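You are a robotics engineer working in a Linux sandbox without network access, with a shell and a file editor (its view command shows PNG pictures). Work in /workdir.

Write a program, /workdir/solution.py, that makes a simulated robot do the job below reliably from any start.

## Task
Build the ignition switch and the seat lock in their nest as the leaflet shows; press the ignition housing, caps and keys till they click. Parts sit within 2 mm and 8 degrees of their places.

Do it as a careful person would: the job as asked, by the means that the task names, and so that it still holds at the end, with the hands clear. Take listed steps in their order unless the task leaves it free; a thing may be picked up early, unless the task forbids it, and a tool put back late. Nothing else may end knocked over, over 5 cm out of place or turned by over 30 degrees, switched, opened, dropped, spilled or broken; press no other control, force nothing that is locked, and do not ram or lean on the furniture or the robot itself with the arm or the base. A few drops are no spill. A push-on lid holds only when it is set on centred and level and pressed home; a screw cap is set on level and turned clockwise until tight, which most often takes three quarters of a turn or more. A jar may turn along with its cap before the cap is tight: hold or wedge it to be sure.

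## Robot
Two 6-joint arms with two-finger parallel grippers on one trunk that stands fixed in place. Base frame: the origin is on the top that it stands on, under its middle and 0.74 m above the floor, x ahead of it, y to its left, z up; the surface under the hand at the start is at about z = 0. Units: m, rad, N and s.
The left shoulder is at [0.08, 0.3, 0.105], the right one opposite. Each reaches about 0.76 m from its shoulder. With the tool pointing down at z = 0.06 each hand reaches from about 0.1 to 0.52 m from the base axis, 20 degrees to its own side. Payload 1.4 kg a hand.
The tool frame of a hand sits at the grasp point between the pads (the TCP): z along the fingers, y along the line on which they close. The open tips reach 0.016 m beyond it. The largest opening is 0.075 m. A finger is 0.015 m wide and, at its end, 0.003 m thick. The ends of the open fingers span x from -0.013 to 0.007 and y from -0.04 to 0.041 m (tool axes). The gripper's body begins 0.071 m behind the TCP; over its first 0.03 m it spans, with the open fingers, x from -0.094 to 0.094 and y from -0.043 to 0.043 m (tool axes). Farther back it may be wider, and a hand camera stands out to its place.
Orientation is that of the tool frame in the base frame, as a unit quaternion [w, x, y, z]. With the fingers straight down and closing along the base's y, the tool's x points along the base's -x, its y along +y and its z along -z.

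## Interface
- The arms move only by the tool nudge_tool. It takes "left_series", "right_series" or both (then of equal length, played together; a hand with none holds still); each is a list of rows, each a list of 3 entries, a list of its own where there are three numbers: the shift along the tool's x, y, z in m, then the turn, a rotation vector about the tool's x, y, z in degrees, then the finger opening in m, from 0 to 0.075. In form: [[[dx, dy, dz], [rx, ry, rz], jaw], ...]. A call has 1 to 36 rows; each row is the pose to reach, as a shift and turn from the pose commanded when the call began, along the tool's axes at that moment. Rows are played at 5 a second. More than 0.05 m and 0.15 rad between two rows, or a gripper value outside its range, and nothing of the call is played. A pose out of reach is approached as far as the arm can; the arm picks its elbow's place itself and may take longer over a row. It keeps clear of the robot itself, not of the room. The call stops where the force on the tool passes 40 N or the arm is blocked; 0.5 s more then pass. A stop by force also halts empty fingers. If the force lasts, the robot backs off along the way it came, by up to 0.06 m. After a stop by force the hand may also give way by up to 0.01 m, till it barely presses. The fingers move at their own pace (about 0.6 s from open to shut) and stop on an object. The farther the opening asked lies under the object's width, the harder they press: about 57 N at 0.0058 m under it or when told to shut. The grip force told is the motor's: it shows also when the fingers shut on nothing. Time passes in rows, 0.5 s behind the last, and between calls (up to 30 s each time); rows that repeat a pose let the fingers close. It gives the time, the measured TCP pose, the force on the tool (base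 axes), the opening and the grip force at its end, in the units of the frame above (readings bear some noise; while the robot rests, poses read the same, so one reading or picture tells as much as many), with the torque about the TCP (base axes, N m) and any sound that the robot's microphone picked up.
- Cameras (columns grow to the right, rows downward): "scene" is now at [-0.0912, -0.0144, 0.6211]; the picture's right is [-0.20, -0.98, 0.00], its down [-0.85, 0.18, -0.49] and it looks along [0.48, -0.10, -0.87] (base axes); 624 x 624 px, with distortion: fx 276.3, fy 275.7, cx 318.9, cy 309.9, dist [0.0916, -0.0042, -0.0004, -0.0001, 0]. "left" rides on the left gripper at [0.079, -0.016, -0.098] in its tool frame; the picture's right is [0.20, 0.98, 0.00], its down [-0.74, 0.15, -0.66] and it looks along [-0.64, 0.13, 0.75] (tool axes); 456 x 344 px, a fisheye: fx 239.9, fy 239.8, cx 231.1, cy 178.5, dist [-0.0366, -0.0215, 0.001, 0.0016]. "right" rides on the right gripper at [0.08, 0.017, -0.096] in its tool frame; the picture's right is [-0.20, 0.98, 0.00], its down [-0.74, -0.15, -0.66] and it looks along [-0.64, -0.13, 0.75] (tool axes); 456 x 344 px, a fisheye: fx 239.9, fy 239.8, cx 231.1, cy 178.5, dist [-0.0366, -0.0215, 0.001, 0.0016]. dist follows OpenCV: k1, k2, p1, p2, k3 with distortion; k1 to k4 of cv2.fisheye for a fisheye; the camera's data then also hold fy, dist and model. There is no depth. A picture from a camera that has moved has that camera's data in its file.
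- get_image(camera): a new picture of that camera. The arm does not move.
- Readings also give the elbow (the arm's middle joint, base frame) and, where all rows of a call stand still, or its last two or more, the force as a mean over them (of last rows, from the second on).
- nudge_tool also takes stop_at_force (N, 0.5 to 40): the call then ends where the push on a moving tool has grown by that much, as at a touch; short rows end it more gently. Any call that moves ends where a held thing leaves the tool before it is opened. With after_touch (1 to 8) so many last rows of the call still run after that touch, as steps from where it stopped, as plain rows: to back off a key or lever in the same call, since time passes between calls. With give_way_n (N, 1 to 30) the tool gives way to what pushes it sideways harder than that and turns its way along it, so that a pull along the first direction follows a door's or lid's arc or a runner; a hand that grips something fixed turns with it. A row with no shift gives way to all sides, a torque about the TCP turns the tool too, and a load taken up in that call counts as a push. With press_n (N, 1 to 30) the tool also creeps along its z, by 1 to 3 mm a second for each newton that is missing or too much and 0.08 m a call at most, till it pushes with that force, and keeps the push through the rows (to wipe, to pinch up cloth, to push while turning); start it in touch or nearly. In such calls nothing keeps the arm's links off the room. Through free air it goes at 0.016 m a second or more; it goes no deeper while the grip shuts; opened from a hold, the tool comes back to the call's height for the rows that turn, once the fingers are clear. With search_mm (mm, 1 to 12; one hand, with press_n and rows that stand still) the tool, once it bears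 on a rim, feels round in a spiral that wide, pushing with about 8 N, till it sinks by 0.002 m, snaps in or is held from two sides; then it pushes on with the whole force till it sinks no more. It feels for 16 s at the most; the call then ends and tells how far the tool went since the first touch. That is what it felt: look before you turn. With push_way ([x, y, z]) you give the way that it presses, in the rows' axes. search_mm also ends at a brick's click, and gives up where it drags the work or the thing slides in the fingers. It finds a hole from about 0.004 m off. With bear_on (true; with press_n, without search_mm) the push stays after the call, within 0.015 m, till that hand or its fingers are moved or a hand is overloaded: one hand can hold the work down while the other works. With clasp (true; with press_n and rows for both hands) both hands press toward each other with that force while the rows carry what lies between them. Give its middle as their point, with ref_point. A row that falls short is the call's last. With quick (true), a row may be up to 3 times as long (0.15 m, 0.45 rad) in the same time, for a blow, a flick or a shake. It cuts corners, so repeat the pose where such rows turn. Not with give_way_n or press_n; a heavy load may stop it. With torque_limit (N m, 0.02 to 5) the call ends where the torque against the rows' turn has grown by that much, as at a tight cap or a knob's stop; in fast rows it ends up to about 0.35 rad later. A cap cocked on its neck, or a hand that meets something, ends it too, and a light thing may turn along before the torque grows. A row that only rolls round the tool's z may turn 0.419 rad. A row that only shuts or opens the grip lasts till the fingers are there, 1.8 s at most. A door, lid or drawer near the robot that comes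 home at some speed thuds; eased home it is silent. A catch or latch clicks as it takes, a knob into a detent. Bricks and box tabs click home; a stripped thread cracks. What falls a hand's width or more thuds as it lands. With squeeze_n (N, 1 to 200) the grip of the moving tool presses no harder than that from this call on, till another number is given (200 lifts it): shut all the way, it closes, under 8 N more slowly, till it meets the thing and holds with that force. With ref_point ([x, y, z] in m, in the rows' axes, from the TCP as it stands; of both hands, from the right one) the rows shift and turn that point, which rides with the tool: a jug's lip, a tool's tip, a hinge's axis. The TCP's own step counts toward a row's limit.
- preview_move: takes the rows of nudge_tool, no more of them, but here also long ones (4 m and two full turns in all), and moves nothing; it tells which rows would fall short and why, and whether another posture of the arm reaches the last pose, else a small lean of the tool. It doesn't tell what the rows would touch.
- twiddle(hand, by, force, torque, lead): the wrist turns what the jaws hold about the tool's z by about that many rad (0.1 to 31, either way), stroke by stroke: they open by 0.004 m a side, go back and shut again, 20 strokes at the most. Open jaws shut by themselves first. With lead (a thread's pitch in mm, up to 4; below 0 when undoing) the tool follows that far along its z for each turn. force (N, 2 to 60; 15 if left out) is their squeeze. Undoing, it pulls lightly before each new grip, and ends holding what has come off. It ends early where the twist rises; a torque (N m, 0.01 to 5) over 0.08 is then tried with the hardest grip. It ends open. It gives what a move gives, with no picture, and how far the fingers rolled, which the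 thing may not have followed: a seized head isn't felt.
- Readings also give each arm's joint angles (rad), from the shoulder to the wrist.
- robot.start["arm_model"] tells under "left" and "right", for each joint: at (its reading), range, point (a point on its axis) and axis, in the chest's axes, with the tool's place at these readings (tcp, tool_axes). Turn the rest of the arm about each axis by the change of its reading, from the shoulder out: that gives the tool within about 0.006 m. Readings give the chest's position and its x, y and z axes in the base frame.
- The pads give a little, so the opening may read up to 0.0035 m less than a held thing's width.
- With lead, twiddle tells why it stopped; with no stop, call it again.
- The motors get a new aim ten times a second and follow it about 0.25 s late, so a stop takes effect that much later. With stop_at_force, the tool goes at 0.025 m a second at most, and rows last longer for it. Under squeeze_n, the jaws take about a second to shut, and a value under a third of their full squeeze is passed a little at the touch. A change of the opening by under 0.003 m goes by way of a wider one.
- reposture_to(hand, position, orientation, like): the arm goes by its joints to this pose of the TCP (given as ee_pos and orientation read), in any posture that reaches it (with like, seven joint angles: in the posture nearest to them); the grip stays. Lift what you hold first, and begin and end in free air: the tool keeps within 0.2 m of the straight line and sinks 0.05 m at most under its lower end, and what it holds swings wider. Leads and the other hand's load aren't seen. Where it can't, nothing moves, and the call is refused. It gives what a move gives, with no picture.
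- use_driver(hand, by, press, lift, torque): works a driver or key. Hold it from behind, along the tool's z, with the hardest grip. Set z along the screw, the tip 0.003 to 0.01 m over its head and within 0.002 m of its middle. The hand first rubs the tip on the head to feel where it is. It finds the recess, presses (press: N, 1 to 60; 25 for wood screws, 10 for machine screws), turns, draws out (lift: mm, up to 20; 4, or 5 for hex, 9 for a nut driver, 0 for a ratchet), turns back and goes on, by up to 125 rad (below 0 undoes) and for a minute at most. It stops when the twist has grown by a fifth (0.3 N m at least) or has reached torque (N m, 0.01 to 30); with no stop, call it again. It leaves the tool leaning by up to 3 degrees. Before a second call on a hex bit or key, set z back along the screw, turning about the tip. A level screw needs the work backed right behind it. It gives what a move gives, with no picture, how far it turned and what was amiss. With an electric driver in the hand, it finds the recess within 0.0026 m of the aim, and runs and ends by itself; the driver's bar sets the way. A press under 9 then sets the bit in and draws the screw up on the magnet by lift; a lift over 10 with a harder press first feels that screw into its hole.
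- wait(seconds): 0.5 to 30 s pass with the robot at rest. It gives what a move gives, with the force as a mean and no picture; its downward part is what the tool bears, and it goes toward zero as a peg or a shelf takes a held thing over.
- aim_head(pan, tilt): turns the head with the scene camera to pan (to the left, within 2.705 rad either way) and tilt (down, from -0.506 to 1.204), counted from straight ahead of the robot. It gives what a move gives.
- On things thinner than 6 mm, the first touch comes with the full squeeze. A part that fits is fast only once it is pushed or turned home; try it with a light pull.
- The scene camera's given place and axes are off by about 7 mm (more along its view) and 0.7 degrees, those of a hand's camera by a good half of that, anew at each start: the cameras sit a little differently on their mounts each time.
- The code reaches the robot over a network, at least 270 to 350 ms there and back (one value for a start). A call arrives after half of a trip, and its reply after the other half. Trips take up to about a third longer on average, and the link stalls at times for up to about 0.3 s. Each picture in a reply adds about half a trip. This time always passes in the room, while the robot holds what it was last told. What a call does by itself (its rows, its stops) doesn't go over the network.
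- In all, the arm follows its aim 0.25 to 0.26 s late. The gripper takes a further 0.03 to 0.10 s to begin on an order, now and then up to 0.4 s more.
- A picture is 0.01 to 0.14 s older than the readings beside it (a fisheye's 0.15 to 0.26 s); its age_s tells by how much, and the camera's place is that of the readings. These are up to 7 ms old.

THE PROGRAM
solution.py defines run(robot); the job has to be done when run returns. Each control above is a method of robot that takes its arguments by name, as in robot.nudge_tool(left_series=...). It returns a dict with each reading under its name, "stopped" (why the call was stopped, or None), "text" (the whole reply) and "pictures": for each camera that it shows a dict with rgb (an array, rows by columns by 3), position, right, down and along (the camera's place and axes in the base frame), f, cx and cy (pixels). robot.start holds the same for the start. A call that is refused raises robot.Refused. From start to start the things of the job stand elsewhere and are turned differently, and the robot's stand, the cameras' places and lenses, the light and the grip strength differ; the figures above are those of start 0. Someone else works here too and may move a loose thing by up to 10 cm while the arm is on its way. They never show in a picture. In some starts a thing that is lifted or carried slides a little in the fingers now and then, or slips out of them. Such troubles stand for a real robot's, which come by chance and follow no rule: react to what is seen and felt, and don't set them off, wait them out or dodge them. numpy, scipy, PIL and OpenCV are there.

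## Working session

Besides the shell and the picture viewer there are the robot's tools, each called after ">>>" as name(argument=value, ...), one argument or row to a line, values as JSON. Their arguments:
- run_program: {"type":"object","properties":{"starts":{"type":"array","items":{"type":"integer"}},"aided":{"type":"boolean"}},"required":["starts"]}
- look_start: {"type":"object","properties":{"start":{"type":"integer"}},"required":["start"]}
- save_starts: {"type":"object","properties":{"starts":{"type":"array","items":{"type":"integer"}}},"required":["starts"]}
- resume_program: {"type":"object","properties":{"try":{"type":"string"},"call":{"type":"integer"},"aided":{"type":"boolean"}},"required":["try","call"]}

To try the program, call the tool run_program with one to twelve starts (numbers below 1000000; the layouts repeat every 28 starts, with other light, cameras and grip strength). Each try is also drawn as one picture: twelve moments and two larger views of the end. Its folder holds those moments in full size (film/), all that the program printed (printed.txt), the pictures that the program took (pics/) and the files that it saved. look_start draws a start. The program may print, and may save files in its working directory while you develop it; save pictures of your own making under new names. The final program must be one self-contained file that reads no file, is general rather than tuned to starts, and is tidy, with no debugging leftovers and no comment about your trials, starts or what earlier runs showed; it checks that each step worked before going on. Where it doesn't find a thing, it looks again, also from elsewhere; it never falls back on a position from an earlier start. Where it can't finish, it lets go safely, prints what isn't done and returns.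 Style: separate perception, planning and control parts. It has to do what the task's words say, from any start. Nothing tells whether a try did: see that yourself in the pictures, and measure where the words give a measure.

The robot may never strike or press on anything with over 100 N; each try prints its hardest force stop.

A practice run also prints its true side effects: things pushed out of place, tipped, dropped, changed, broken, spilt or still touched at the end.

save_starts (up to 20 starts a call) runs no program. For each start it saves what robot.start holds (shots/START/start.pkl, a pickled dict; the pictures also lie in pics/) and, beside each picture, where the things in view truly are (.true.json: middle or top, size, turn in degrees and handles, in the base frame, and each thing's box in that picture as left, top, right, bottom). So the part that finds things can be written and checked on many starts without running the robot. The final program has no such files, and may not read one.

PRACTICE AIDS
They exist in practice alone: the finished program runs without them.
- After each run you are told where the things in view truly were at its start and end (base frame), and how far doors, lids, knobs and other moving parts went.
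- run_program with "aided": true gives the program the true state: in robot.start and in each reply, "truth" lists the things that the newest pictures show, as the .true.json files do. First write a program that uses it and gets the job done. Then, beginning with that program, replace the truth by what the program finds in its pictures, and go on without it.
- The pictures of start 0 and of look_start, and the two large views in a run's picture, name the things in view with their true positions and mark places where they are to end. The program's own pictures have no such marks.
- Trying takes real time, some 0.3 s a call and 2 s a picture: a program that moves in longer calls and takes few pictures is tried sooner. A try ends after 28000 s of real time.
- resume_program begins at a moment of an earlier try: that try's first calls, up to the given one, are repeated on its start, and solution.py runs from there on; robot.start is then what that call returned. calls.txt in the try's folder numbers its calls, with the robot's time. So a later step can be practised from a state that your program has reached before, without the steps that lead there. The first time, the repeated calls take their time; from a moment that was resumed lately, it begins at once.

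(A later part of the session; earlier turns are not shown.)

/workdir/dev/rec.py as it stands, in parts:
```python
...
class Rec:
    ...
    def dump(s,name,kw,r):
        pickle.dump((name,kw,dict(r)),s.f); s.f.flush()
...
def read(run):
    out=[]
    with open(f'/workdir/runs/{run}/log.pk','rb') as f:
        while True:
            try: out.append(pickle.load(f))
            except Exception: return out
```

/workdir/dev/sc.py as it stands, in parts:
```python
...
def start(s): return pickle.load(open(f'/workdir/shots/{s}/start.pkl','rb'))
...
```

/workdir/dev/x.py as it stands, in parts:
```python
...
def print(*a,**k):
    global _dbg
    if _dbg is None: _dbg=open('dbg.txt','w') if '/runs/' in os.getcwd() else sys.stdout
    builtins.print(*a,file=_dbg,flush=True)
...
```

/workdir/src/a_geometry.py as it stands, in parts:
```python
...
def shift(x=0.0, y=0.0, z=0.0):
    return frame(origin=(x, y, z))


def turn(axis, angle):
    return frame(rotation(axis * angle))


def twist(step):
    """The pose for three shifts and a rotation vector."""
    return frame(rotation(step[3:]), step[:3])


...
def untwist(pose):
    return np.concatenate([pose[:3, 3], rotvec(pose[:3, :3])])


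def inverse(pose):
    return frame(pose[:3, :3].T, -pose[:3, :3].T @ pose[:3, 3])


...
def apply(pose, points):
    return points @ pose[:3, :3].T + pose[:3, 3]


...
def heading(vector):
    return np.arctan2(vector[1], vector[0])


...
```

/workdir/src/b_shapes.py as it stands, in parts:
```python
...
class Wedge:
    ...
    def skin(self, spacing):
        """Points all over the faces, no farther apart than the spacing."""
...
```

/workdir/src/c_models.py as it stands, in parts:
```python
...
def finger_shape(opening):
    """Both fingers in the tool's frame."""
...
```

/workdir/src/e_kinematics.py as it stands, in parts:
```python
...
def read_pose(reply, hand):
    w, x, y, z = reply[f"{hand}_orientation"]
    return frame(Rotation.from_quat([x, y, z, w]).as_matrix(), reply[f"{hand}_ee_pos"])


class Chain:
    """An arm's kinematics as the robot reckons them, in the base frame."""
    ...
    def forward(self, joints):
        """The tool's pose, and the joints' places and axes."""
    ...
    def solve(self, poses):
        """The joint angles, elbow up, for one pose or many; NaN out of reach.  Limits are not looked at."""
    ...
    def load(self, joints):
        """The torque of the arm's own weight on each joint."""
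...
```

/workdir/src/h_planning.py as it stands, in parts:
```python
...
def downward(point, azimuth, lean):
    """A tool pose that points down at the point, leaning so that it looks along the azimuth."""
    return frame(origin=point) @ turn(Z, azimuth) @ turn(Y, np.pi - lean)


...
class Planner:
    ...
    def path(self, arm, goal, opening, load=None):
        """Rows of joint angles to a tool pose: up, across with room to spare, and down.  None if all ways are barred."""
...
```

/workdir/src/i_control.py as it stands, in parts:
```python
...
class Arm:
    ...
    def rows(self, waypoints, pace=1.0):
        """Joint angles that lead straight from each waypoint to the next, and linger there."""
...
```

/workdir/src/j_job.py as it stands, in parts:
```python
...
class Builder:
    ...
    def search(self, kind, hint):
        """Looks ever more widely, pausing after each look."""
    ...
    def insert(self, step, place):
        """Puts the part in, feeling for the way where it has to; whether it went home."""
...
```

```bash
cd /workdir; cat dev/w.py dev/snaps.py dev/q1.py dev/mods.py dev/y.py dev/ed.py; cat solution.py
```

```text
# dev wrapper: logs, perception snapshots and checkpoints round the real program
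from y import *
import mods,rec,traceback,os,copy as _copy
from rec import Rec
_dbg=None
def log(*a):
    global _dbg
    if _dbg is None: _dbg=open('dbg.txt','w') if '/runs/' in os.getcwd() else sys.stdout
    builtins.print(*a,file=_dbg,flush=True)
rec.print=log
def both(*a): log('!!',*a); builtins.print(*[str(x)[:160] for x in a])
mods.print=both
G=type('G',(),dict(robot=None,nest=None,B=None,snap=None))
def clock(): return G.B.rig.reply.get('clock',0)
def vs(kind,pose,anykind=False):
    "estimate against the truth: middle xyz mm, yaw, true tilt"
    T=[t for t in (G.robot.truth or []) if t['name'] in KIND and (anykind or KIND[t['name']]==kind)]
    if not T or G.nest is None: return ''
    c=apply(pose,SHAPES[kind].middle); t=min(T,key=lambda t:np.linalg.norm(apply(G.nest,np.array(t['centre']))-c)); e=(c-apply(G.nest,np.array(t['centre'])))/MM
    y=wrap(heading(pose[:,0])/DEG-t['yaw']-90,360/SYMMETRY[kind])
    return '{%serr %s yaw %.0f tilt %.0f/%s}'%('' if KIND[t['name']]==kind else 'IS '+KIND[t['name']]+' ',e.round(1),y,tilt_of(pose)/DEG,t['tilt'])
def meta(v): return dict(n=v.n,stance=v.stance,opening=v.opening,robot=v.robot)
def snap(name,bench,view,args):
    if G.snap: pickle.dump((name,bench,meta(view),args,G.robot.truth,G.nest),G.snap); G.snap.flush()
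def wrapm(cls,name,after=None,before=None):
    f=getattr(cls,name)
    def g(s,*a,**k):
        if before: before(s,*a,**k)
        r=f(s,*a,**k)
        if after: after(r,s,*a,**k)
        return r
    setattr(cls,name,g)
def _n(r,s,*a): r.n=G.robot.n
wrapm(Rig,'hand_view',_n)
for nm in ('examine','pinpoint','in_hand','in_nest','look_round'): wrapm(Bench,nm,before=lambda s,v,*a,nm=nm:snap(nm,s,v,a))
_fp=mods.fit_pose
def fp(*a,**k): G.fit=_fp(*a,**k); G.likes=(getattr(G,'likes',[])+[round(float(G.fit.likeness),2)])[-6:]; return G.fit
mods.fit_pose=fp
_cl=mods.classify
def cl(*a): G.m=_cl(*a); return G.m
mods.classify=cl
top=lambda m:' '.join('%s %.2f'%(k[:6],v.score) for k,v in sorted(m.items(),key=lambda kv:-kv[1].score)[:3])
wrapm(Bench,'examine',lambda r,s,v,sp:log('  examine #%d'%v.n,(sp/MM).round(),'d %.0f'%(np.linalg.norm(v.eye[:2]-sp)/MM),top(G.m),vs(r.kind,r.pose,True) if r else 'BLANK'))
wrapm(Bench,'pinpoint',lambda r,s,v,p:log('  pinpoint #%d'%v.n,r,G.likes[-1],vs(p.kind,p.pose)))
wrapm(Bench,'in_hand',lambda r,s,v,k,h,sp:log('  in hand #%d'%v.n,G.likes[-2:],(adjoint(frame(h[:3,:3]))@untwist(inverse(h@shift(z=HOLDS[k][0].z*MM))@r@shift(z=HOLDS[k][0].z*MM))/U).round(1),vs(k,v.tool@r)))
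wrapm(Bench,'in_nest',lambda r,s,v,k,p:log('  in nest #%d'%v.n,'%.2f vis %.2f'%(r.likeness,r.visible),(untwist(inverse(G.step.home)@r.pose)/U).round(1),vs(k,r.pose)))
wrapm(Bench,'sight_fixture',lambda r,s,v,n,*a:log('  sight',n,r,G.likes[-1],(untwist(inverse(s.fixtures[n].pose)@G.fit.pose)/U).round(1)))
wrapm(Bench,'survey',lambda r,s,v:log('survey',list(s.fixtures),len(s.cartons),(np.array(s.spots)/MM).round().astype(int).tolist()))
wrapm(Builder,'look_at',before=lambda s,sp:log(' look at',(sp/MM).round(),'%.0fs'%clock()))
wrapm(Builder,'approach',lambda r,s,st:log(' grip',r[1].arm.hand,'cost %.1f lean %.0f'%(r[1].cost,tilt_of(r[0].pose@r[1].grips.poses[r[1].index]@DOWN)/DEG),'' if r[1].place.in_nest else 'STOPOVER','%.0fs'%clock()))
wrapm(Builder,'watch_load',before=lambda s,*a:log('  opening %.1f'%(s.load.arm.opening/MM)) if len(a)==1 else None)
def where(s,p): return (untwist(inverse(p.pose)@s.load.arm.pose@s.load.held)/U).round(1) if s.load else None
wrapm(Builder,'align',lambda r,s,st:log(' aligned',where(s,r),'%.0fs'%clock()))
wrapm(Builder,'lower',lambda r,s,p:log('  lowered',r,where(s,p)))
wrapm(Builder,'insert',lambda r,s,st,p:log(' inserted',r,where(s,p),'%.0fs'%clock()))
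def check(s,tag):
    r=s.rig.robot; s.rig.robot=None; reply=s.rig.reply; s.rig.reply={k:v for k,v in reply.items() if k!='pictures'}
    pickle.dump((s,G.nest,r.n),open('c%d.pkl'%r.n,'wb')); s.rig.robot=r; s.rig.reply=reply; log('==',tag,'call',r.n,'%.0fs'%clock())
def _b(s,st): G.step=st; check(s,st.name)
wrapm(Builder,'build',before=_b)
def _init(r,s,robot): G.B=s
wrapm(Builder,'__init__',_init)
def begin(robot):
    G.robot=Rec(robot); G.snap=open('snap.pk','wb'); return G.robot
def run(robot):
    robot=begin(robot); T=robot.truth
    if T:
        key=max([t['centre'] for t in T if t['name']=='scooter key'],key=lambda c:c[1]); G.nest=inverse(shift(key[0]-.035,key[1]+.229,0))
    try: mods.run(robot)
    except Exception: log(traceback.format_exc()); raise
    log('END %.0fs'%clock())
def restore(robot,f):
    B,G.nest,n=pickle.load(open(f,'rb')); robot=begin(robot); B.rig.robot=robot; robot.n=n; G.B=B; return B
from y import *
import rec,cam,glob,os
from geom import overlay
def snaps(run,names=None):
    L=rec.read(run)
    off=0
    with open(f'/workdir/runs/{run}/snap.pk','rb') as f:
        while True:
            try: name,bench,m,args,truth,nest=pickle.load(f)
            except Exception: return
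            if names and name not in names: continue
            v=View(L[m['n']-off][2]['pictures'][m['stance'].hand]); v.__dict__.update(m); bench.calibration.place(v); v.run=run
            v.truth=[(KIND[t['name']],nest@axis_of(t),t['tilt'],apply(nest,np.array(t['centre']))) for t in (truth or []) if t['name'] in KIND]
            yield name,bench,v,args
def runs(pat): return sorted(os.path.basename(r) for r in glob.glob('/workdir/runs/'+pat) if os.path.exists(r+'/snap.pk'))
from snaps import *
ims=[]
for run,ns in (('012_start4',(29,60,63,67,70)),('012_start20',(115,119)),('012_start0',(123,))):
    for name,b,v,a in snaps(run,['examine']):
        if v.n in ns:
            p=b.examine(v,a[0])
            if p: ims.append(overlay(v,p.body.shape,p.pose,230,True,pad=16))
cam.sheet(ims,8)
# loads src modules into one namespace
import glob,os
def text(upto='z'): return ''.join(open(f).read() for f in sorted(glob.glob('/workdir/src/*.py')) if os.path.basename(f)[0]<=upto)
for _f in sorted(glob.glob('/workdir/src/*.py')): exec(compile(open(_f).read(),_f,'exec'))
np.set_printoptions(precision=2,suppress=True,linewidth=190)
cv2.setNumThreads(1)
# dev helpers on top of src
from mods import *
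import pickle,json,builtins,sys,time
KIND={'contact block':'contact block','ignition housing':'ignition housing','seat lock housing':'seat housing','greased barrel':'barrel','black face cap':'black cap','silver face cap':'silver cap','scooter key':'key'}
U=np.repeat([MM,DEG],3)
DOWN=turn(Y,np.pi)
def axis_of(t):
    k=KIND[t['name']]; T=shift(*t['centre'][:2],t['foot_top_z'][0])@turn(Z,(t['yaw']+90)*DEG)
    return T@shift(x={'contact block':4.5*MM,'seat housing':-3*MM}.get(k,0))
def sub(f,a,b):
    f='/workdir/src/'+f; s=open(f).read(); assert s.count(a)==1,(f,a,s.count(a)); open(f,'w').write(s.replace(a,b))
import sys; sys.path.insert(0,'/workdir/dev')
from w import run
```

```bash
cd /workdir/dev; export OMP_NUM_THREADS=1; cat rec.py; sed -n 1,60p geom.py | grep -n "def overlay" -A25; grep -n "def sheet" -A14 cam.py; time python q1.py
```

```text
# logging wrapper round the robot (dev only)
import pickle,time,builtins,numpy as np
class Rec:
    def __init__(s,robot):
        s.r=robot; s.start=robot.start; s.Refused=robot.Refused; s.log=[]; s.truth=robot.start.get('truth'); s.n=0; s.npic=0; s.f=open('log.pk','wb'); s.dump('start',{},robot.start)
    def dump(s,name,kw,r):
        pickle.dump((name,kw,dict(r)),s.f); s.f.flush()
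    def __getattr__(s,name):
        f=getattr(s.r,name)
        def g(**kw):
            r=f(**kw); s.n+=1; s.dump(name,kw,r)
            if r.get('truth'): s.truth=r['truth']
            known=('stopped','text','clock','pictures','truth','chest','head pan','taken','_ee_pos','_orientation','_force','_wrist_torque','_opening','_joint angles','_elbow','_mean force','joints allow','stops so far')
            extra={k:v for k,v in r.items() if not any(w in k for w in known)}
            if r['stopped'] or extra: print('  [%d %.0fs]'%(s.n,r.get('clock',0)),r['stopped'] or '',extra or '')
            return r
        return g
def read(run):
    out=[]
    with open(f'/workdir/runs/{run}/log.pk','rb') as f:
        while True:
            try: out.append(pickle.load(f))
            except Exception: return out
21:def sheet(ims,cols,f='/tmp/a.png',labels=None):
22-    ims=[np.ascontiguousarray(i) for i in ims]
23-    if labels:
24-        for i,l in zip(ims,labels): cv2.putText(i,str(l),(3,14),0,.45,(255,255,0))
25-    while len(ims)%cols: ims.append(np.zeros_like(ims[0]))
26-    cv2.imwrite(f,np.vstack([np.hstack(ims[i:i+cols]) for i in range(0,len(ims),cols)])[...,::-1])
27-def pics(run):
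28-    return [(r,k,p) for r in pickle.load(open(f'/workdir/runs/{run}/log.pkl','rb')) for k,p in r['pictures'].items()]
29-def ortho(pic,c,z,half=(.06,.11),res=.00025,R=None,pos=None,grid=0):
30-    xs=np.arange(half[0],-half[0],-res); ys=np.arange(half[1],-half[1],-res)
31-    X,Y=np.meshgrid(xs,ys,indexing='ij'); P=np.stack([X+c[0],Y+c[1],X*0+z],-1)
32-    uv=project(pic,P,R,pos).astype(np.float32); im=cv2.remap(pic['rgb'],uv[...,0],uv[...,1],cv2.INTER_CUBIC)
33-    if grid:
34-        for v in np.arange(-20,21)*grid:
35-            i=int(round((half[0]-v)/res)); j=int(round((half[1]-v)/res)); col=(255,0,0) if v==0 else (255,255,0)
real	0m15.416s
user	0m15.015s
sys	0m0.371s
```

View /tmp/a.png

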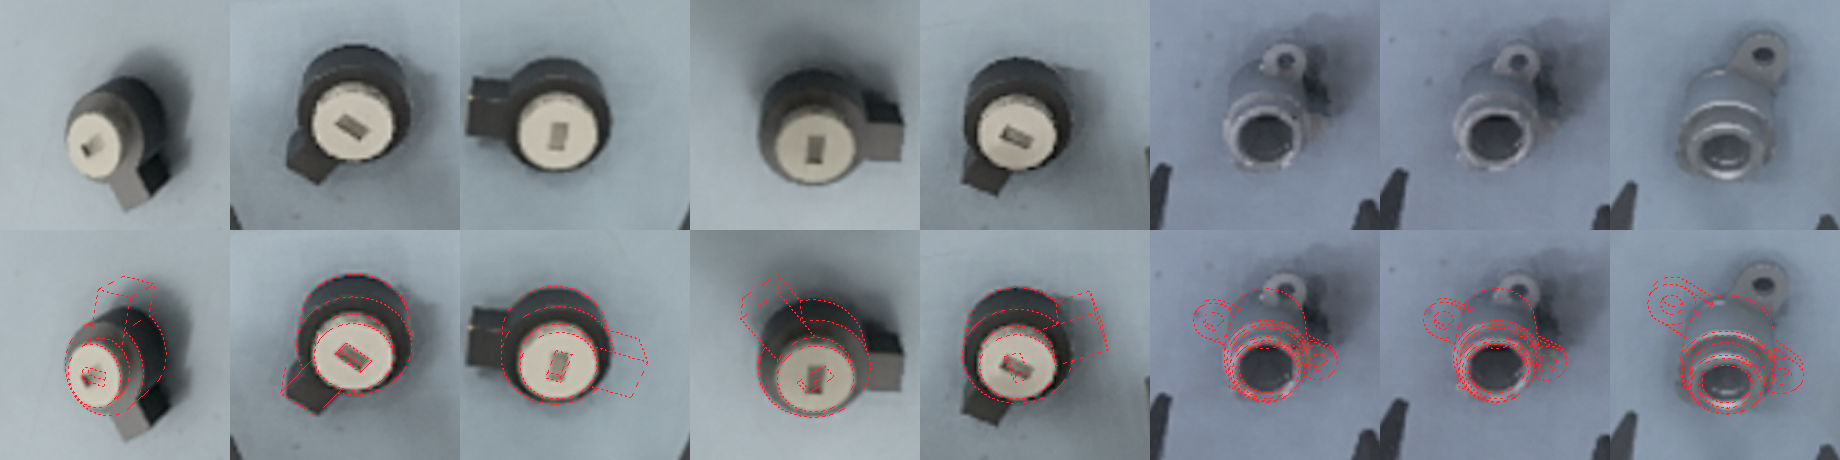

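```bash
cd /workdir/runs; for s in 0 12; do echo "--- $s"; grep -n -m4 -B3 "out of reach" 012_start$s/dbg.txt | cut -c1-260 | head -24; done; grep -n "def overlay" -A16 ../dev/geom.py
```

```text
--- 0
86-== ignition housing call 121 341s
87-  examine #123 [-118.  320.] d 96 igniti 0.68 silver 0.49 seat h 0.49 {err [4.8 1.9 0.5] yaw 80 tilt 1/0}
88- look at [-142.  312.] 348s
89:  [124 356s]  {'left hand out of reach, approached as far as the arm can': "row 17 (row 17: the arm would meet the robot's body; short by 0.004 m and 0.0 rad)"}
90-!! ignition housing: the left arm fell short; trying again
91- look at [-142.  312.] 357s
92:  [126 359s]  {'left hand out of reach, approached as far as the arm can': "row 2 (row 2: the arm would meet the robot's body; short by 0.01 m and 0.0 rad)"}
93-!! ignition housing: the left arm fell short; trying again
94- look at [-142.  312.] 361s
95:  [128 362s]  {'left hand out of reach, approached as far as the arm can': "row 2 (row 2: the arm would meet the robot's body; short by 0.009 m and 0.0 rad)"}
96-!! ignition housing: the left arm fell short; trying again
97- look at [-142.  312.] 364s
98:  [130 365s]  {'left hand out of reach, approached as far as the arm can': "row 2 (row 2: the arm would meet the robot's body; short by 0.009 m and 0.0 rad)"}
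--- 12
41- look at [-13. 157.] 155s
42-  examine #48 [-13. 157.] d 131 barrel 0.78 igniti 0.53 contac 0.52 {err [-1.1 -0.3  1.6] yaw 77 tilt 0/0}
43- look at [-80. 320.] 170s
44:  [50 182s]  {'left hand out of reach, approached as far as the arm can': "row 6 (row 6: the arm would meet the robot's body; short by 0.013 m and 0.087 rad)"}
45-!! contact block: the left arm fell short; trying again
46- look at [-80. 320.] 182s
47:  [51 184s]  {'left hand out of reach, approached as far as the arm can': "row 1 (row 1: the arm would meet the robot's body; short by 0.017 m and 0.105 rad)"}
48-!! contact block: the left arm fell short; trying again
49- look at [-80. 320.] 184s
50:  [52 185s]  {'left hand out of reach, approached as far as the arm can': "row 1 (row 1: the arm would meet the robot's body; short by 0.017 m and 0.105 rad)"}
51-!! contact block: the left arm fell short; trying again
52- look at [-80. 320.] 185s
53:  [53 186s]  {'left hand out of reach, approached as far as the arm can': "row 1 (row 1: the arm would meet the robot's body; short by 0.017 m and 0.105 rad)"}
88:def overlay(v,shape,pose,size=300,both=False,pad=8):
89-    uv=v.pixels(apply(pose,shape.corners)); c=(uv.min(0)+uv.max(0))/2; h=np.ptp(uv,axis=0).max()/2+pad; g=np.linspace(-h,h,size); grid=np.dstack(np.meshgrid(g,g))+c
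90-    im=cam.gam(np.clip(cv2.remap(v.rgb,grid.astype(np.float32),None,cv2.INTER_CUBIC),0,255),.75); d,f,t=shape.render(pose,v.eye,v.rays(grid).astype(np.float32))
91-    e=np.zeros(f.shape,bool); e[1:]|=f[1:]!=f[:-1]; e[:,1:]|=f[:,1:]!=f[:,:-1]; e&=(np.add.outer(np.arange(size),np.arange(size))%6<3); o=im.copy(); o[e]=(255,40,40)
92-    return np.vstack([im,o]) if both else o
```

```bash
cd /workdir/runs; grep -v "sight\|look at" 012_start4/dbg.txt | cut -c1-150 | sed -n 1,200p
```

```text
survey ['nest', 'leaflet', 'barrel stand', 'key holder'] 0 [[50, -158], [-65, 172], [-162, 42], [70, 160], [-165, -15], [0, 383], [-25, 352], [113, 28
survey ['nest', 'leaflet', 'barrel stand', 'key holder'] 2 [[-245, 115], [50, -158], [-85, 182], [-162, 45], [70, 160], [-165, -15], [0, 383], [-25, 3
== contact block call 24 73s
  examine #27 [ 70. 160.] d 110 seat h 0.71 igniti 0.51 silver 0.40 {err [1.1 1.9 2. ] yaw 1 tilt 0/0}
  examine #29 [ 65. 182.] d 109 igniti 0.22 black  0.20 contac 0.14 BLANK
  examine #29 [-85. 182.] d 140 contac 0.78 silver 0.69 igniti 0.43 {err [-2.3  7.6 -2.6] yaw 139 tilt 1/0}
  examine #31 [113. 278.] d 111 barrel 0.59 contac 0.53 silver 0.17 {err [ 3.3  0.8 -0.6] yaw 70 tilt 1/0}
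  examine #33 [110. 292.] d 80 seat h 0.23 barrel 0.21 silver 0.12 BLANK
  examine #35 [  0. 383.] d 110 igniti 0.71 seat h 0.49 silver 0.40 {err [3.  2.9 1.5] yaw 1 tilt 0/0}
  examine #37 [285. 458.] d 137 seat h 0.24 igniti 0.22 contac 0.21 BLANK
  examine #39 [277. 505.] d 180 silver 0.26 barrel 0.20 igniti 0.18 BLANK
  examine #39 [298. 397.] d 216 igniti 0.33 barrel 0.32 seat h 0.32 BLANK
  examine #39 [277. 540.] d 187 seat h 0.28 barrel 0.24 igniti 0.22 BLANK
  examine #41 [348. 385.] d 179 seat h 0.15 igniti 0.14 contac 0.11 BLANK
  examine #43 [-162.   45.] d 110 silver 0.83 contac 0.70 seat h 0.59 {err [-2.2  1.1  2.6] yaw 0 tilt 1/0}
  examine #43 [-165.  -15.] d 164 barrel 0.76 contac 0.49 silver 0.25 {err [-0.9 -1.3  0.1] yaw 22 tilt 0/0}
  examine #45 [-152.   62.] d 111 seat h 0.43 igniti 0.42 contac 0.28 {IS silver cap err [16.8 32.2 10.1] yaw -120 tilt 0/0}
  examine #45 [-245.  115.] d 137 black  0.20 barrel 0.19 silver 0.19 BLANK
  examine #47 [-152.    5.] d 111 contac 0.34 igniti 0.26 silver 0.24 BLANK
  examine #50 [  50. -158.] d 114 black  0.74 silver 0.47 contac 0.32 {err [-0.4 -2.2 -0.9] yaw 7 tilt 0/0}
  examine #52 [  60. -200.] d 114 black  0.27 igniti 0.21 contac 0.19 BLANK
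  examine #54 [  65. -230.] d 114 black  0.45 contac 0.19 barrel 0.11 {IS key err [ 21.6  14.2 -21.4] yaw 0 tilt 0/0}
  examine #56 [  65. -140.] d 114 silver 0.15 BLANK
  examine #58 [ 318. -373.] d 184 barrel 0.31 seat h 0.26 black  0.25 BLANK
  examine #58 [ 288. -525.] d 260 barrel 0.31 seat h 0.27 contac 0.21 BLANK
  examine #60 [-73. 189.] d 86 contac 0.95 silver 0.72 igniti 0.35 {err [ 0.7  2.3 -1.1] yaw -4 tilt 1/0}
  examine #63 [-70. 183.] d 82 contac 0.93 silver 0.70 barrel 0.32 {err [-3.1  7.6 -1. ] yaw 171 tilt 1/0}
  examine #65 [-55. 170.] d 110 igniti 0.25 barrel 0.25 seat h 0.19 BLANK
  examine #67 [-74. 189.] d 80 contac 0.80 silver 0.67 igniti 0.31 {err [-1.4  7.3 -2.1] yaw 129 tilt 1/0}
  examine #70 [-72. 188.] d 85 contac 0.85 silver 0.72 barrel 0.39 {err [-1.   9.  -0.9] yaw 138 tilt 0/0}
 grip right cost 0.4 lean 0  251s
  pinpoint #74 True 0.82 {err [-1.8  9.3 -0.3] yaw 140 tilt 1/0}
!! contact block: the grip on the contact block has the wrong width; trying again
  examine #81 [-73. 190.] d 62 contac 0.93 silver 0.70 igniti 0.29 {err [ 0.5 -1.3 -1.5] yaw -6 tilt 1/0}
  examine #83 [-50. 202.] d 110 black  0.41 igniti 0.30 barrel 0.21 BLANK
  examine #85 [-73. 187.] d 81 contac 0.94 silver 0.70 barrel 0.31 {err [ 1.3 -0.5 -1.8] yaw -10 tilt 0/0}
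 grip left cost 0.7 lean 0  299s
  pinpoint #88 True 0.92 {err [ 2.4 -0.3 -1.3] yaw -1 tilt 1/0}
  pinpoint #91 True 0.95 {err [ 2.3  0.  -1.5] yaw 0 tilt 1/0}
  opening 37.8
  in hand #95 [0.91, 0.91] [-0.1  0.5 -0.4 -0.1 -0.2 -0.3] {err [ 3.1  0.7 -1. ] yaw 1 tilt 1/0}
  in hand #97 [0.96, 0.96] [-0.1 -0.1  0.2  0.4  0.3  1.1] {err [ 0.4 -0.7 -1.3] yaw -1 tilt 1/0}
  in hand #101 [0.91, 0.91] [-0.5  0.1  0.4  0.3 -0.7  0.4] {err [ 0.6 -0.6 -1.3] yaw -1 tilt 1/1}
 aligned [-0.  -0.8  8.1 -1.   0.4 -0.3] 331s
  lowered False [ 0.3 -1.2  2.8 -0.3 -0.4  0.3]
  [103 352s]  {'the left tool went since the first touch': [-0.0005, 0.0002, 0.0006]}
 inserted True [ 1.2 -0.7  0.9 -1.  -2.1  0.9] 353s
  in nest #107 0.91 vis 1.00 [-0.4  0.1  0.2  1.4 -0.   0.3] {err [ 0.1 -0.2 -0.3] yaw 0 tilt 1/0}
== ignition housing call 107 356s
  examine #109 [-10. 375.] d 81 igniti 0.69 seat h 0.52 silver 0.39 {err [1.9 3.1 1.2] yaw -1 tilt 0/0}
 grip left cost 0.4 lean 0  364s
  pinpoint #113 True 0.74 {err [2.  4.2 0.4] yaw -1 tilt 1/0}
  opening 27.0
  in hand #117 [0.71, 0.66] [-0.2  0.2  0.6 -0.1 -0.5 -0.1] {err [1.2 3.6 0.1] yaw -2 tilt 1/0}
  in hand #119 [0.94, 0.34] [-0.1 -0.   0.2 -0.   0.5 -1.1] {err [ 0.3  0.1 -0.5] yaw 0 tilt 1/0}
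  in hand #123 [0.89, 0.65] [ 0.   0.1  0.1 -0.6  0.5 -0.9] {err [ 0.2 -0.6 -1. ] yaw 1 tilt 1/0}
  in hand #127 [0.96, 0.72] [ 0.2  0.1 -0.2 -0.7  0.3 -0.8] {err [ 0.1 -1.1 -0.3] yaw 2 tilt 1/1}
 aligned [ 0.3  0.9 13.2  0.1 -0.8  0.8] 400s
  [128 405s] stopped in row 2 (left hand): it sank and bears again, or is held from two sides; the commanded pose is now the measured one {'the left t
 inserted True [ 0.7  0.1 -0.3 -0.6 -1.2  0.8] 406s
  in nest #132 0.80 vis 1.00 [ 0.4 -0.1 -0.1 -0.7 -0.1 -1.3] {err [ 0.4  0.1 -0.6] yaw -0 tilt 1/0}
== seat lock housing call 132 409s
  examine #134 [ 59. 157.] d 82 seat h 0.75 silver 0.35 barrel 0.19 {err [0.8 1.7 1.6] yaw -0 tilt 0/0}
 grip left cost 0.4 lean 0  414s
  pinpoint #138 True 0.72 {err [0.6 1.  0.7] yaw -0 tilt 1/0}
  opening 20.3
  in hand #142 [0.81, 0.8] [-0.6  0.1  0.3 -0.2 -1.2  0.9] {err [-0.4  0.8  1.6] yaw -1 tilt 0/0}
  in hand #144 [0.77, 0.77] [ 0.   0.  -0.4  0.1 -0.3  0.7] {err [-0.  -0.3  0.4] yaw -2 tilt 1/1}
  in hand #148 [0.76, 0.72] [-0.2 -0.   0.2 -0.2 -0.7  0.4] {err [0.2 0.2 0.9] yaw -2 tilt 1/1}
 aligned [-0.7 -0.7  8.4  0.4 -0.5 -0.5] 440s
  lowered True [ 0.9 -0.2  1.   0.1 -0.2  0.2]
 inserted True [ 0.9 -0.2  1.   0.1 -0.2  0.2] 443s
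  in nest #152 0.73 vis 1.00 [ 0.3 -0.3  0.4 -0.5 -1.1  3.3] {err [ 0.1  0.  -0.1] yaw 1 tilt 1/0}
== ignition barrel call 152 447s
  examine #154 [-165.  -19.] d 82 barrel 0.82 silver 0.19 black  0.11 {err [-0.4  0.4  0.2] yaw 15 tilt 1/0}
 grip left cost 0.6 lean 1  453s
  pinpoint #158 True 0.85 {err [-1.9 -0.1 -0.1] yaw 6 tilt 1/0}
  pinpoint #160 True 0.89 {err [-1.9 -0.3 -0.1] yaw 3 tilt 1/0}
  opening 13.3
  in hand #164 [0.85, 0.85] [-0.6  0.2 -0.6  1.3 -1.1  1. ] {err [ 0.  -0.6  0.2] yaw 2 tilt 2/1}
  in hand #166 [0.88, 0.88] [-0.8  0.1  0.9 -0.2 -0.6  0.6] {err [-0.2 -0.9 -1. ] yaw 1 tilt 1/1}
  in hand #170 [0.86, 0.86] [-0.  -0.   0.1  0.2  0.2  1.5] {err [ 0.6 -1.2 -0.8] yaw -0 tilt 0/2}
  in hand #174 [0.93, 0.96] [-0.1  0.1  0.2 -0.3  0.8 -1. ] {err [ 0.9 -0.8 -0.3] yaw 1 tilt 1/2}
  in hand #176 [0.94, 0.94] [-0.2  0.1  0.3  0.1  0.1 -0.9] {err [ 1.1 -0.4 -1.5] yaw 2 tilt 0/1}
 aligned [ 0.1 -0.4 25.5 -0.   0.   1. ] 493s
  lowered True [ 1.4 -0.4 -0.9 -0.3 -0.3  0.1]
 inserted True [ 1.4 -0.4 -0.9 -0.3 -0.3  0.1] 498s
  in nest #181 0.97 vis 1.00 [-0.1  2.   1.4  0.5  0.2 -1.6] {err [-0.   0.9  1.4] yaw -1 tilt 1/0}
== seat lock barrel call 181 501s
  examine #183 [102. 269.] d 99 barrel 0.60 silver 0.25 {err [2.6 0.5 1.2] yaw 74 tilt 0/0}
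 grip left cost 0.8 lean 10  506s
  pinpoint #186 True 0.67 {err [3.5 1.2 0.8] yaw -3 tilt 0/0}
  pinpoint #189 True 0.95 {err [2.4 2.6 2.5] yaw -1 tilt 1/0}
  pinpoint #192 True 0.97 {err [2.4 3.3 3.2] yaw -1 tilt 1/0}
  opening 13.3
  in hand #196 [0.9, 0.91] [-0.5  0.2  0.6 -1.2 -0.8  4.6] {err [2.2 3.  2. ] yaw -5 tilt 3/2}
  in hand #198 [0.8, 0.81] [-0.8  0.2  1.  -0.2  0.7 -3.7] {err [1.5 0.1 0.1] yaw -1 tilt 1/2}
  in hand #202 [0.78, 0.78] [-0.6  0.2  0.7 -0.5 -0.7 -0. ] {err [ 1.1 -0.7 -1. ] yaw -2 tilt 1/1}
  in hand #206 [0.85, 0.86] [-0.3 -0.1  0.3  0.5 -0.4  0.4] {err [ 1.5 -0.3 -1.9] yaw -2 tilt 1/0}
  in hand #210 [0.81, 0.81] [-0.1  0.1  0.1 -0.2  0.5  0.4] {err [ 2.1 -0.7 -1.6] yaw -2 tilt 1/1}
  in hand #214 [0.83, 0.83] [-0.   0.   0.1  0.2  0.3 -1.3] {err [ 1.3 -0.5 -1.3] yaw -2 tilt 1/1}
 aligned [ 0.   0.4 25.7 -0.1  0.7  1.3] 564s
  lowered True [ 1.8 -1.4  0.6 -0.3 -0.   0.1]
 inserted True [ 1.8 -1.4  0.6 -0.3 -0.   0.1] 569s
  in nest #219 0.97 vis 1.00 [-0.3 -0.6  0.8 -0.4 -0.3  2.6] {err [-0.4 -0.5  0.8] yaw 2 tilt 1/0}
== black cap call 219 572s
  examine #222 [  45. -156.] d 84 black  0.68 silver 0.43 {err [ 0.9 -2.5 -0.7] yaw 7 tilt 0/0}
 grip right cost 0.7 lean 0  584s
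  pinpoint #226 True 0.81 {err [-0.3 -2.  -0.8] yaw 7 tilt 0/0}
  opening 26.8
  in hand #230 [0.89, 0.89] [-0.1 -0.2 -1.2  0.6 -0.1 -0. ] {err [ 0.2 -1.3 -0.3] yaw 7 tilt 0/0}
  in hand #232 [0.98, 0.97] [ 0.2  0.  -0.2  0.2  0.1  0. ] {err [-0.1  0.2 -0.1] yaw -7 tilt 0/0}
  in hand #236 [0.98, 0.98] [ 0.4  0.1 -0.5  0.3  0.2  0. ] {err [0.4 0.1 0.7] yaw 7 tilt 0/0}
  in hand #240 [0.99, 0.99] [-0.8 -0.2  0.4 -0.5  1.9  0. ] {err [1.1 0.2 0.4] yaw 7 tilt 2/1}
  in hand #244 [0.98, 0.98] [ 0.3  0.   0.   0.1 -1.5 -0. ] {err [0.5 0.3 0.2] yaw 7 tilt 1/2}
 aligned [ 0.3 -0.8 15.2  0.4 -1.4  0.3] 623s
  [245 631s] stopped in row 2 (right hand): it sank and bears again, or is held from two sides; the commanded pose is now the measured one {'the right
 inserted True [-0.5 -0.7  0.7  1.  -1.4  0.3] 632s
  in nest #249 0.96 vis 1.00 [ 0.6  0.4 -0.4 -0.4 -0.9  0. ] {err [ 0.5  0.4 -0.4] yaw -7 tilt 1/0}
== silver cap call 249 635s
  examine #251 [-165.   44.] d 86 silver 0.55 {err [-1.7 -0.3  1.9] yaw -0 tilt 0/0}
 grip right cost 0.7 lean 0  640s
  pinpoint #254 True 0.6 {err [-2.1  0.6  0.6] yaw -0 tilt 1/0}
  opening 23.2
  in hand #258 [0.58, 0.58] [-0.2  0.2 -0.5  0.5  0.   0. ] {err [-1.9  0.3  1.6] yaw -0 tilt 1/0}
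  in hand #260 [0.64, 0.63] [-0.9 -0.2  1.   0.2 -1.  -0. ] {err [-0.2 -0.1  0.2] yaw -0 tilt 1/1}
  in hand #264 [0.65, 0.65] [ 0.1 -0.1  0.   0.3  0.4  0. ] {err [ 0.5 -0.1  0.5] yaw 0 tilt 1/2}
  in hand #266 [0.69, 0.7] [-0.3 -0.1  0.4  0.1 -0.2 -0. ] {err [ 0.2 -0.4 -0.4] yaw 0 tilt 0/2}
 aligned [ 0.1  0.7 14.1  0.1 -0.1  0. ] 666s
  [267 674s] stopped in row 2 (right hand): it sank and bears again, or is held from two sides; the commanded pose is now the measured one {'the right
 inserted True [ 1.2  0.3 -0.1  0.7 -0.4  0.1] 675s
  in nest #271 0.69 vis 1.00 [ 0.2 -0.8  2.   0.1 -2.4 -0. ] {err [-0.1 -0.8  2.5] yaw -0 tilt 2/0}
== ignition key call 271 678s
  pinpoint #273 True 0.83 {err [-0.8 -0.3  0.1] yaw 0 tilt 2/0}
 grip right cost 0.3 lean 2  683s
  pinpoint #277 True 0.82 {err [-0.7 -0.4  0.2] yaw 1 tilt 3/0}
  opening 5.9
  in hand #281 [0.94, 0.9] [ 0.2 -0.3 -0.4  0.7  0.3  1.8] {err [-0.4 -1.1  1.1] yaw -1 tilt 3/2}
  in hand #283 [0.86, 0.89] [-0.1  0.1  0.1 -0.7 -2.4 -1. ] {err [ 0.2 -0.1  0.6] yaw -1 tilt 2/1}
  in hand #285 [0.92, 0.9] [ 0.  -0.   0.1 -0.2  0.  -0.5] {err [ 0.7 -0.1  1.3] yaw -1 tilt 0/1}
  in hand #289 [0.9, 0.59] [-0.3  0.   0.   0.2 -1.2  0.4] {err [ 0.6 -0.3  0.7] yaw -1 tilt 1/1}
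  in hand #293 [0.87, 0.65] [ 0.1 -0.   0.2  0.4 -0.6  0.5] {err [ 0.9 -0.3  0.4] yaw -1 tilt 1/2}
 aligned [-0.8 -0.6 31.1 -0.5 -0.6 -0.4] 718s
  [294 724s] stopped in row 2 (right hand): it sank and bears again, or is held from two sides; the commanded pose is now the measured one {'the right
 inserted True [ 0.2  0.2  0.5  0.5 -1.6 -0.4] 725s
  in nest #298 0.87 vis 1.00 [-0.3  0.3  1.7 -0.2 -1.1  2.6] {err [0.2 0.4 1. ] yaw 2 tilt 1/1}
== seat lock key call 298 728s
  pinpoint #300 True 0.85 {err [-0.9 -0.6  0. ] yaw 0 tilt 3/0}
 grip right cost 0.3 lean 3  734s
  pinpoint #304 True 0.82 {err [-0.9 -0.4  0.2] yaw 1 tilt 4/0}
  opening 5.6
  in hand #308 [0.86, 0.92] [-2.4 -0.2  3.6 -0.  -4.2 -3.8] {err [ 2.1 -0.5 -2.8] yaw 3 tilt 3/3}
  in hand #310 [0.96, 0.97] [-0.1 -0.3  0.   0.5 -0.3  1.1] {err [ 2.8 -0.2 -4.2] yaw 2 tilt 1/2}
  in hand #314 [0.73, 0.75] [-0.2  0.2  0.  -0.4  0.9 -0.8] {err [ 2.3 -0.3 -4. ] yaw 4 tilt 1/2}
 aligned [-0.1  0.9 30.7  0.6  1.   0.9] 758s
  [315 765s] stopped in row 2 (right hand): it sank and bears again, or is held from two sides; the commanded pose is now the measured one {'the right
 inserted True [ 0.5  1.1 -3.2  1.1  0.7  0.7] 766s
  in nest #319 0.79 vis 1.00 [-0.2 -0.3  1.5 -0.4 -0.4  1.6] {err [ 0.6 -0.1  0.8] yaw 5 tilt 1/2}
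END 776s
```

```bash
cd /workdir/dev; export OMP_NUM_THREADS=1; cat > q2.py <<'E'
from y import *
import rec
for run,n in (('012_start0',124),('012_start12',50)):
    L=rec.read(run); ch=Chain(L[0][2],'left')
    nm,kw,r=L[n]; prev=[x[2] for x in L[:n] if 'left_ee_pos' in x[2]][-1]
    P0=read_pose(prev,'left'); rows=kw['left_series']
    print(run,len(rows),'from',ch.read(prev),'to',ch.read(r))
    for row in rows[-1:]:
        P=P0@twist(np.r_[row[0],np.array(row[1])*DEG]); q=ch.solve(P); print(' goal',P[:3,3].round(3),P[:3,2],P[:3,0],q)
    P=read_pose(r,'left'); print(' at',P[:3,3].round(3),P[:3,2],P[:3,0]); print(ch.forward(ch.read(r))[1].round(3))
    print(r['text'][:600])
print(ch.low,ch.high)
E
python q2.py; grep -l "robot's body" ../runs/*/*.txt | head -20
```

```text
012_start0 18 from [ 0.45 -0.49  2.41  1.16  1.68  1.01] to [ 0.7  -0.24  2.27  1.34  1.54 -0.03]
 goal [0.14 0.23 0.08] [-0.21  0.13 -0.97] [-0.71  0.65  0.25] [ 0.7  -0.23  2.3   1.32  1.53 -0.04]
 at [0.14 0.23 0.08] [-0.2   0.13 -0.97] [-0.72  0.65  0.23]
[[0.06 0.3  0.06]
 [0.07 0.29 0.1 ]
 [0.03 0.33 0.36]
 [0.22 0.17 0.31]
 [0.23 0.15 0.23]
 [0.2  0.18 0.2 ]]
clock: 355.6
left_ee_pos: [0.1389, 0.2298, 0.0828]
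left_orientation: [-0.116, 0.353, 0.928, 0.026]
left_force: [-0.6, 0.3, 1.4]
left_wrist_torque: [0.03, 0.0, 0.04]
left_opening: 0.0745
left_grasp_force: 0.1
left_joint angles: [0.696, -0.236, 0.0, 2.269, 1.344, 1.543, -0.033]
left_elbow: [0.0267, 0.3277, 0.3632]
left hand out of reach, approached as far as the arm can: row 17 (row 17: the arm would meet the robot's body; short by 0.004 m and 0.0 rad)
right_ee_pos: [0.1849, -0.4457, 0.1215]
right_orientation: [-0.028, 0.399, 0.916, 0.017]
right_force: [-0.2, 1.0, -0.4]
right_wrist_torque: [0.03
012_start12 9 from [-0.69 -0.08  1.95  1.32  1.59  0.02] to [-0.18 -0.35  2.22  1.45  1.58 -0.09]
 goal [0.14 0.32 0.1 ] [-0.23 -0.   -0.97] [-0.97 -0.02  0.23] [-0.11 -0.37  2.27  1.47  1.6  -0.1 ]
 at [0.15 0.32 0.11] [-0.18 -0.02 -0.98] [-0.98 -0.09  0.18]
[[ 0.06  0.3   0.06]
 [ 0.08  0.3   0.1 ]
 [-0.01  0.29  0.35]
 [ 0.24  0.33  0.34]
 [ 0.26  0.34  0.26]
 [ 0.22  0.33  0.23]]
clock: 182.2
left_ee_pos: [0.1528, 0.3235, 0.1085]
left_orientation: [-0.091, -0.046, 0.995, -0.006]
left_force: [0.9, 1.3, 1.0]
left_wrist_torque: [0.0, -0.04, 0.03]
left_opening: 0.0751
left_grasp_force: 0.1
left_joint angles: [-0.183, -0.346, 0.0, 2.222, 1.449, 1.585, -0.091]
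left_elbow: [-0.0078, 0.2885, 0.3562]
left hand out of reach, approached as far as the arm can: row 6 (row 6: the arm would meet the robot's body; short by 0.013 m and 0.087 rad)
right_ee_pos: [0.1899, -0.4509, 0.1158]
right_orientation: [-0.018, 0.442, 0.897, 0.004]
right_force: [-1.1, 1.0, 0.3]
right_wrist_torque: [0
[-2.58 -1.54  0.03 -1.54  0.03 -2.06] [3.02 2.06 3.05 1.54 3.11 2.06]
../runs/011_start7/dbg.txt
../runs/012_start0/dbg.txt
../runs/012_start12/dbg.txt
```

```bash
cd /workdir/dev; cat > pr1.py <<'E'
from y import *
import re
def run(robot):
    ch=Chain(robot.start,'left'); P0=read_pose(robot.start,'left'); rng=np.random.default_rng(int(abs(robot.start['left_ee_pos'][2])*1e4)); out=[]
    foot=ch.points[0]*(1,1,0)
    while len(out)<130:
        b=rng.uniform(-125,50)*DEG; az=rng.uniform(-110,110)*DEG; lean=rng.uniform(-30,30)*DEG; z=rng.uniform(0.02,0.15)
        poses=[shift(*foot[:2])@turn(Z,b)@downward((r,0,z),az,lean) for r in np.linspace(.26,.05,36)]
        if len(out)%3==2:
            c=rng.uniform(0,90)*DEG; poses=[downward((r*np.cos(c),r*np.sin(c),z),az+heading(-foot),lean) for r in np.linspace(.22,.045,36)]
        q=ch.solve(np.array(poses)); ok=((q>ch.low+.03)&(q<ch.high-.03)).all(1)
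        if not ok[:14].all(): continue
        n=len(ok) if ok.all() else np.argmin(ok)
        rows=[[list(s[:3]),list(s[3:]/DEG),.075] for s in (untwist(inverse(P0)@p) for p in poses[:n])]
        try: r=robot.preview_move(left_series=rows)
        except robot.Refused as e: print(str(e)[:100]); out.append(None); continue
        out.append((poses[:n],q[:n],r['text']))
        if len(out)<3: print(r['text'][-300:])
    pickle.dump(out,open('probe.pk','wb'))
E
cat > ../solution.py <<'E'
import sys; sys.path.insert(0,'/workdir/dev')
from pr1 import run
E
```

```text
(no output)
```

>>> run_program(
  starts=[0],
)

```text
start 0: the program ran to its end; ended at 40 s after 130 calls; force stops 0; side effects: none; picture: runs/013_start0/film.png
truly, at the start (base frame, m): contact block middle [0.387, -0.18, 0.01], turned 18.0 degrees; seat lock housing middle [0.256, -0.431, 0.015], turned -177.0 degrees; greased barrel middle [0.188, 0.0, 0.017], turned 46.0 degrees; greased barrel middle [0.369, -0.058, 0.017], turned 121.0 degrees; ignition housing middle [0.177, 0.218, 0.015], turned -167.0 degrees; black face cap middle [0.34, 0.027, 0.008], turned 103.0 degrees; silver face cap middle [0.324, -0.226, 0.008], turned 14.0 degrees; scooter key middle [0.333, -0.331, 0.031], turned -90.0 degrees; scooter key middle [0.333, -0.373, 0.031], turned -90.0 degrees; stock carton middle [0.65, 0.38, 0.045], turned -84.0 degrees; leaflet middle [0.585, -0.039, 0.133], turned -90.0 degrees; stock carton middle [0.66, -0.57, 0.045], turned -94.0 degrees
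truly, at the end (base frame, m): contact block middle [0.387, -0.18, 0.01], turned 18.0 degrees; seat lock housing middle [0.256, -0.431, 0.015], turned -177.0 degrees; greased barrel middle [0.188, 0.0, 0.017], turned 46.0 degrees; greased barrel middle [0.369, -0.058, 0.017], turned 121.0 degrees; ignition housing middle [0.177, 0.218, 0.015], turned -167.0 degrees; black face cap middle [0.34, 0.027, 0.008], turned 103.0 degrees; silver face cap middle [0.324, -0.226, 0.008], turned 14.0 degrees; scooter key middle [0.333, -0.331, 0.031], turned -90.0 degrees; scooter key middle [0.333, -0.373, 0.031], turned -90.0 degrees; stock carton middle [0.65, 0.38, 0.045], turned -84.0 degrees; leaflet middle [0.585, -0.039, 0.133], turned -90.0 degrees; stock carton middle [0.66, -0.57, 0.045], turned -94.0 degrees
left hand would fall short: row 31, 32, 33, 34, 35, 36 (row 31: the arm would meet the robot's body; short by 0.004 m and 0.0 rad; no clear posture reaches the last pose from here)
left hand would fall short: row 1, 2, 3, 4, 5, 6, 7, 8, 9, 10, 11, 12, 13, 14, 15, 16, 17, 18, 19, 20, 21, 22, 23, 24, 25, 26, 27, 28, 29, 30, 31, 32, 33, 34, 35, 36 (row 1: the arm would meet the robot's body; short by 0.103 m and 0.419 rad; no clear posture reaches the last pose from here)
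```

```bash
cd /workdir/dev; export OMP_NUM_THREADS=1; cat > pr2.py <<'E'
from y import *
import re,sc
out=pickle.load(open('../runs/013_start0/probe.pk','rb')); st=pickle.load(open('../shots/0/start.pkl','rb')); ch=Chain(st,'left')
BODY=np.vstack([s.skin(8*MM) for s in SHAPES['gripper'].solids]+[s.skin(8*MM) for s in finger_shape(.075).solids])
def seg(P,a,b):
    t=np.clip((P-a)@(b-a)/((b-a)@(b-a)),0,1); d=np.linalg.norm(P-a-t[:,None]*(b-a),axis=1); return d.min()/MM,BODY[d.argmin()]/MM
def feat(pose,q):
    _,pl,_=ch.forward(q); P=apply(pose,BODY)
    return seg(P,pl[1],pl[2]),seg(P,pl[0]*(1,1,0),pl[0]*(1,1,0)+(0,0,.12)),seg(P,np.array([0,0,0.]),np.array([0,0,.09])),seg(P,np.array([0,0,.08]),np.array([-.15,0,.55]))
bad=[];good=[]
for o in out:
    if o is None: continue
    poses,q,t=o; m=re.search(r'short: row (\d+)',t); n=int(m.group(1))-1 if m else len(q)
    if n>0: good.append([f[0] for f in feat(poses[n-1],q[n-1])])
    if m and n>0:
        f=feat(poses[n],q[n]); bad.append([x[0] for x in f]); k=np.argmin([x[0] for x in f])
        bad[-1]+=[k,*f[k][1],q[n][2],'body' in t]
bad=np.array(bad); np.set_printoptions(precision=1)
print(len(bad),len(good)); b=bad[np.argsort(-bad[:,:4].min(1))]; print(b[:22].round(1)); print(np.percentile(bad[:,:4].min(1),[0,10,25,50,75,90]))
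for k in range(4): print(k,(bad[:,4]==k).sum(),np.percentile(bad[bad[:,4]==k][:,k],[0,25,50,75,100]) if (bad[:,4]==k).any() else '')
E
python pr2.py
```

```text
84 94
[[  83.    96.    79.6   77.7    3.   -89.    -7.5 -250.     2.4    1. ]
 [  72.7   90.7  134.8  123.2    0.    -7.8  -65.   -78.5    2.5    1. ]
 [  69.7   88.1  108.6  108.7    0.   -15.7   65.   -86.     2.6    1. ]
 [  63.9   78.2  134.9  135.6    0.    61.5  -43.   -78.7    2.5    1. ]
 [  59.9   75.6  160.7  160.6    0.   -31.3  -65.   -71.     2.5    1. ]
 [  59.5   75.4  136.6  136.7    0.     7.4  -59.4  -47.3    2.4    1. ]
 [  47.6   62.5  196.3  196.7    0.     7.4  -60.1  -53.5    2.5    1. ]
 [  45.    56.9  158.7  131.5    0.   -16.2   50.5  -24.3    2.4    1. ]
 [  44.8   62.8  230.4  230.7    0.   -15.7  -65.   -71.     2.5    1. ]
 [  44.7   59.2  253.3  244.8    0.     7.4  -59.4  -47.3    2.4    1. ]
 [  43.3   55.9  184.7  186.1    0.     7.4   61.5  -66.     2.6    1. ]
 [  43.1   58.3  180.8  181.2    0.   -19.9   59.4  -47.3    2.5    1. ]
 [  42.1   60.9  184.6  185.7    0.     7.4   61.5  -66.     2.6    1. ]
 [  41.9   61.6  236.6  237.8    0.   -31.3   65.   -71.     2.6    1. ]
 [  41.8   57.4  113.8  116.5    0.   100.    -3.9 -117.3    2.5    1. ]
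 [  41.7   57.   124.   115.9    0.    -7.3   57.2  -41.5    2.4    1. ]
 [  41.3   55.6  325.8  322.2    0.     7.2   50.5  -24.3    2.3    1. ]
 [  41.3   60.5  168.3  169.4    0.   -23.5   65.   -86.     2.6    1. ]
 [  41.1   55.7  337.8  333.6    0.     7.   -41.3   10.2    2.2    1. ]
 [  41.    52.9  298.7  300.3    0.     7.2   52.8  -30.     2.4    1. ]
 [  41.    55.7  307.5  300.9    0.     7.1   48.3  -18.5    2.3    1. ]
 [  40.9   51.2  215.   201.5    0.     7.2  -52.8  -30.     2.4    1. ]]
[ 1.   7.9 17.  26.9 40.9 44.7]
0 52 [ 1.3 18.  38.6 41.8 72.7]
1 1 [1.2 1.2 1.2 1.2 1.2]
2 8 [26.7 27.7 29.7 32.3 35.1]
3 23 [ 1.  12.7 18.7 21.6 77.7]
```

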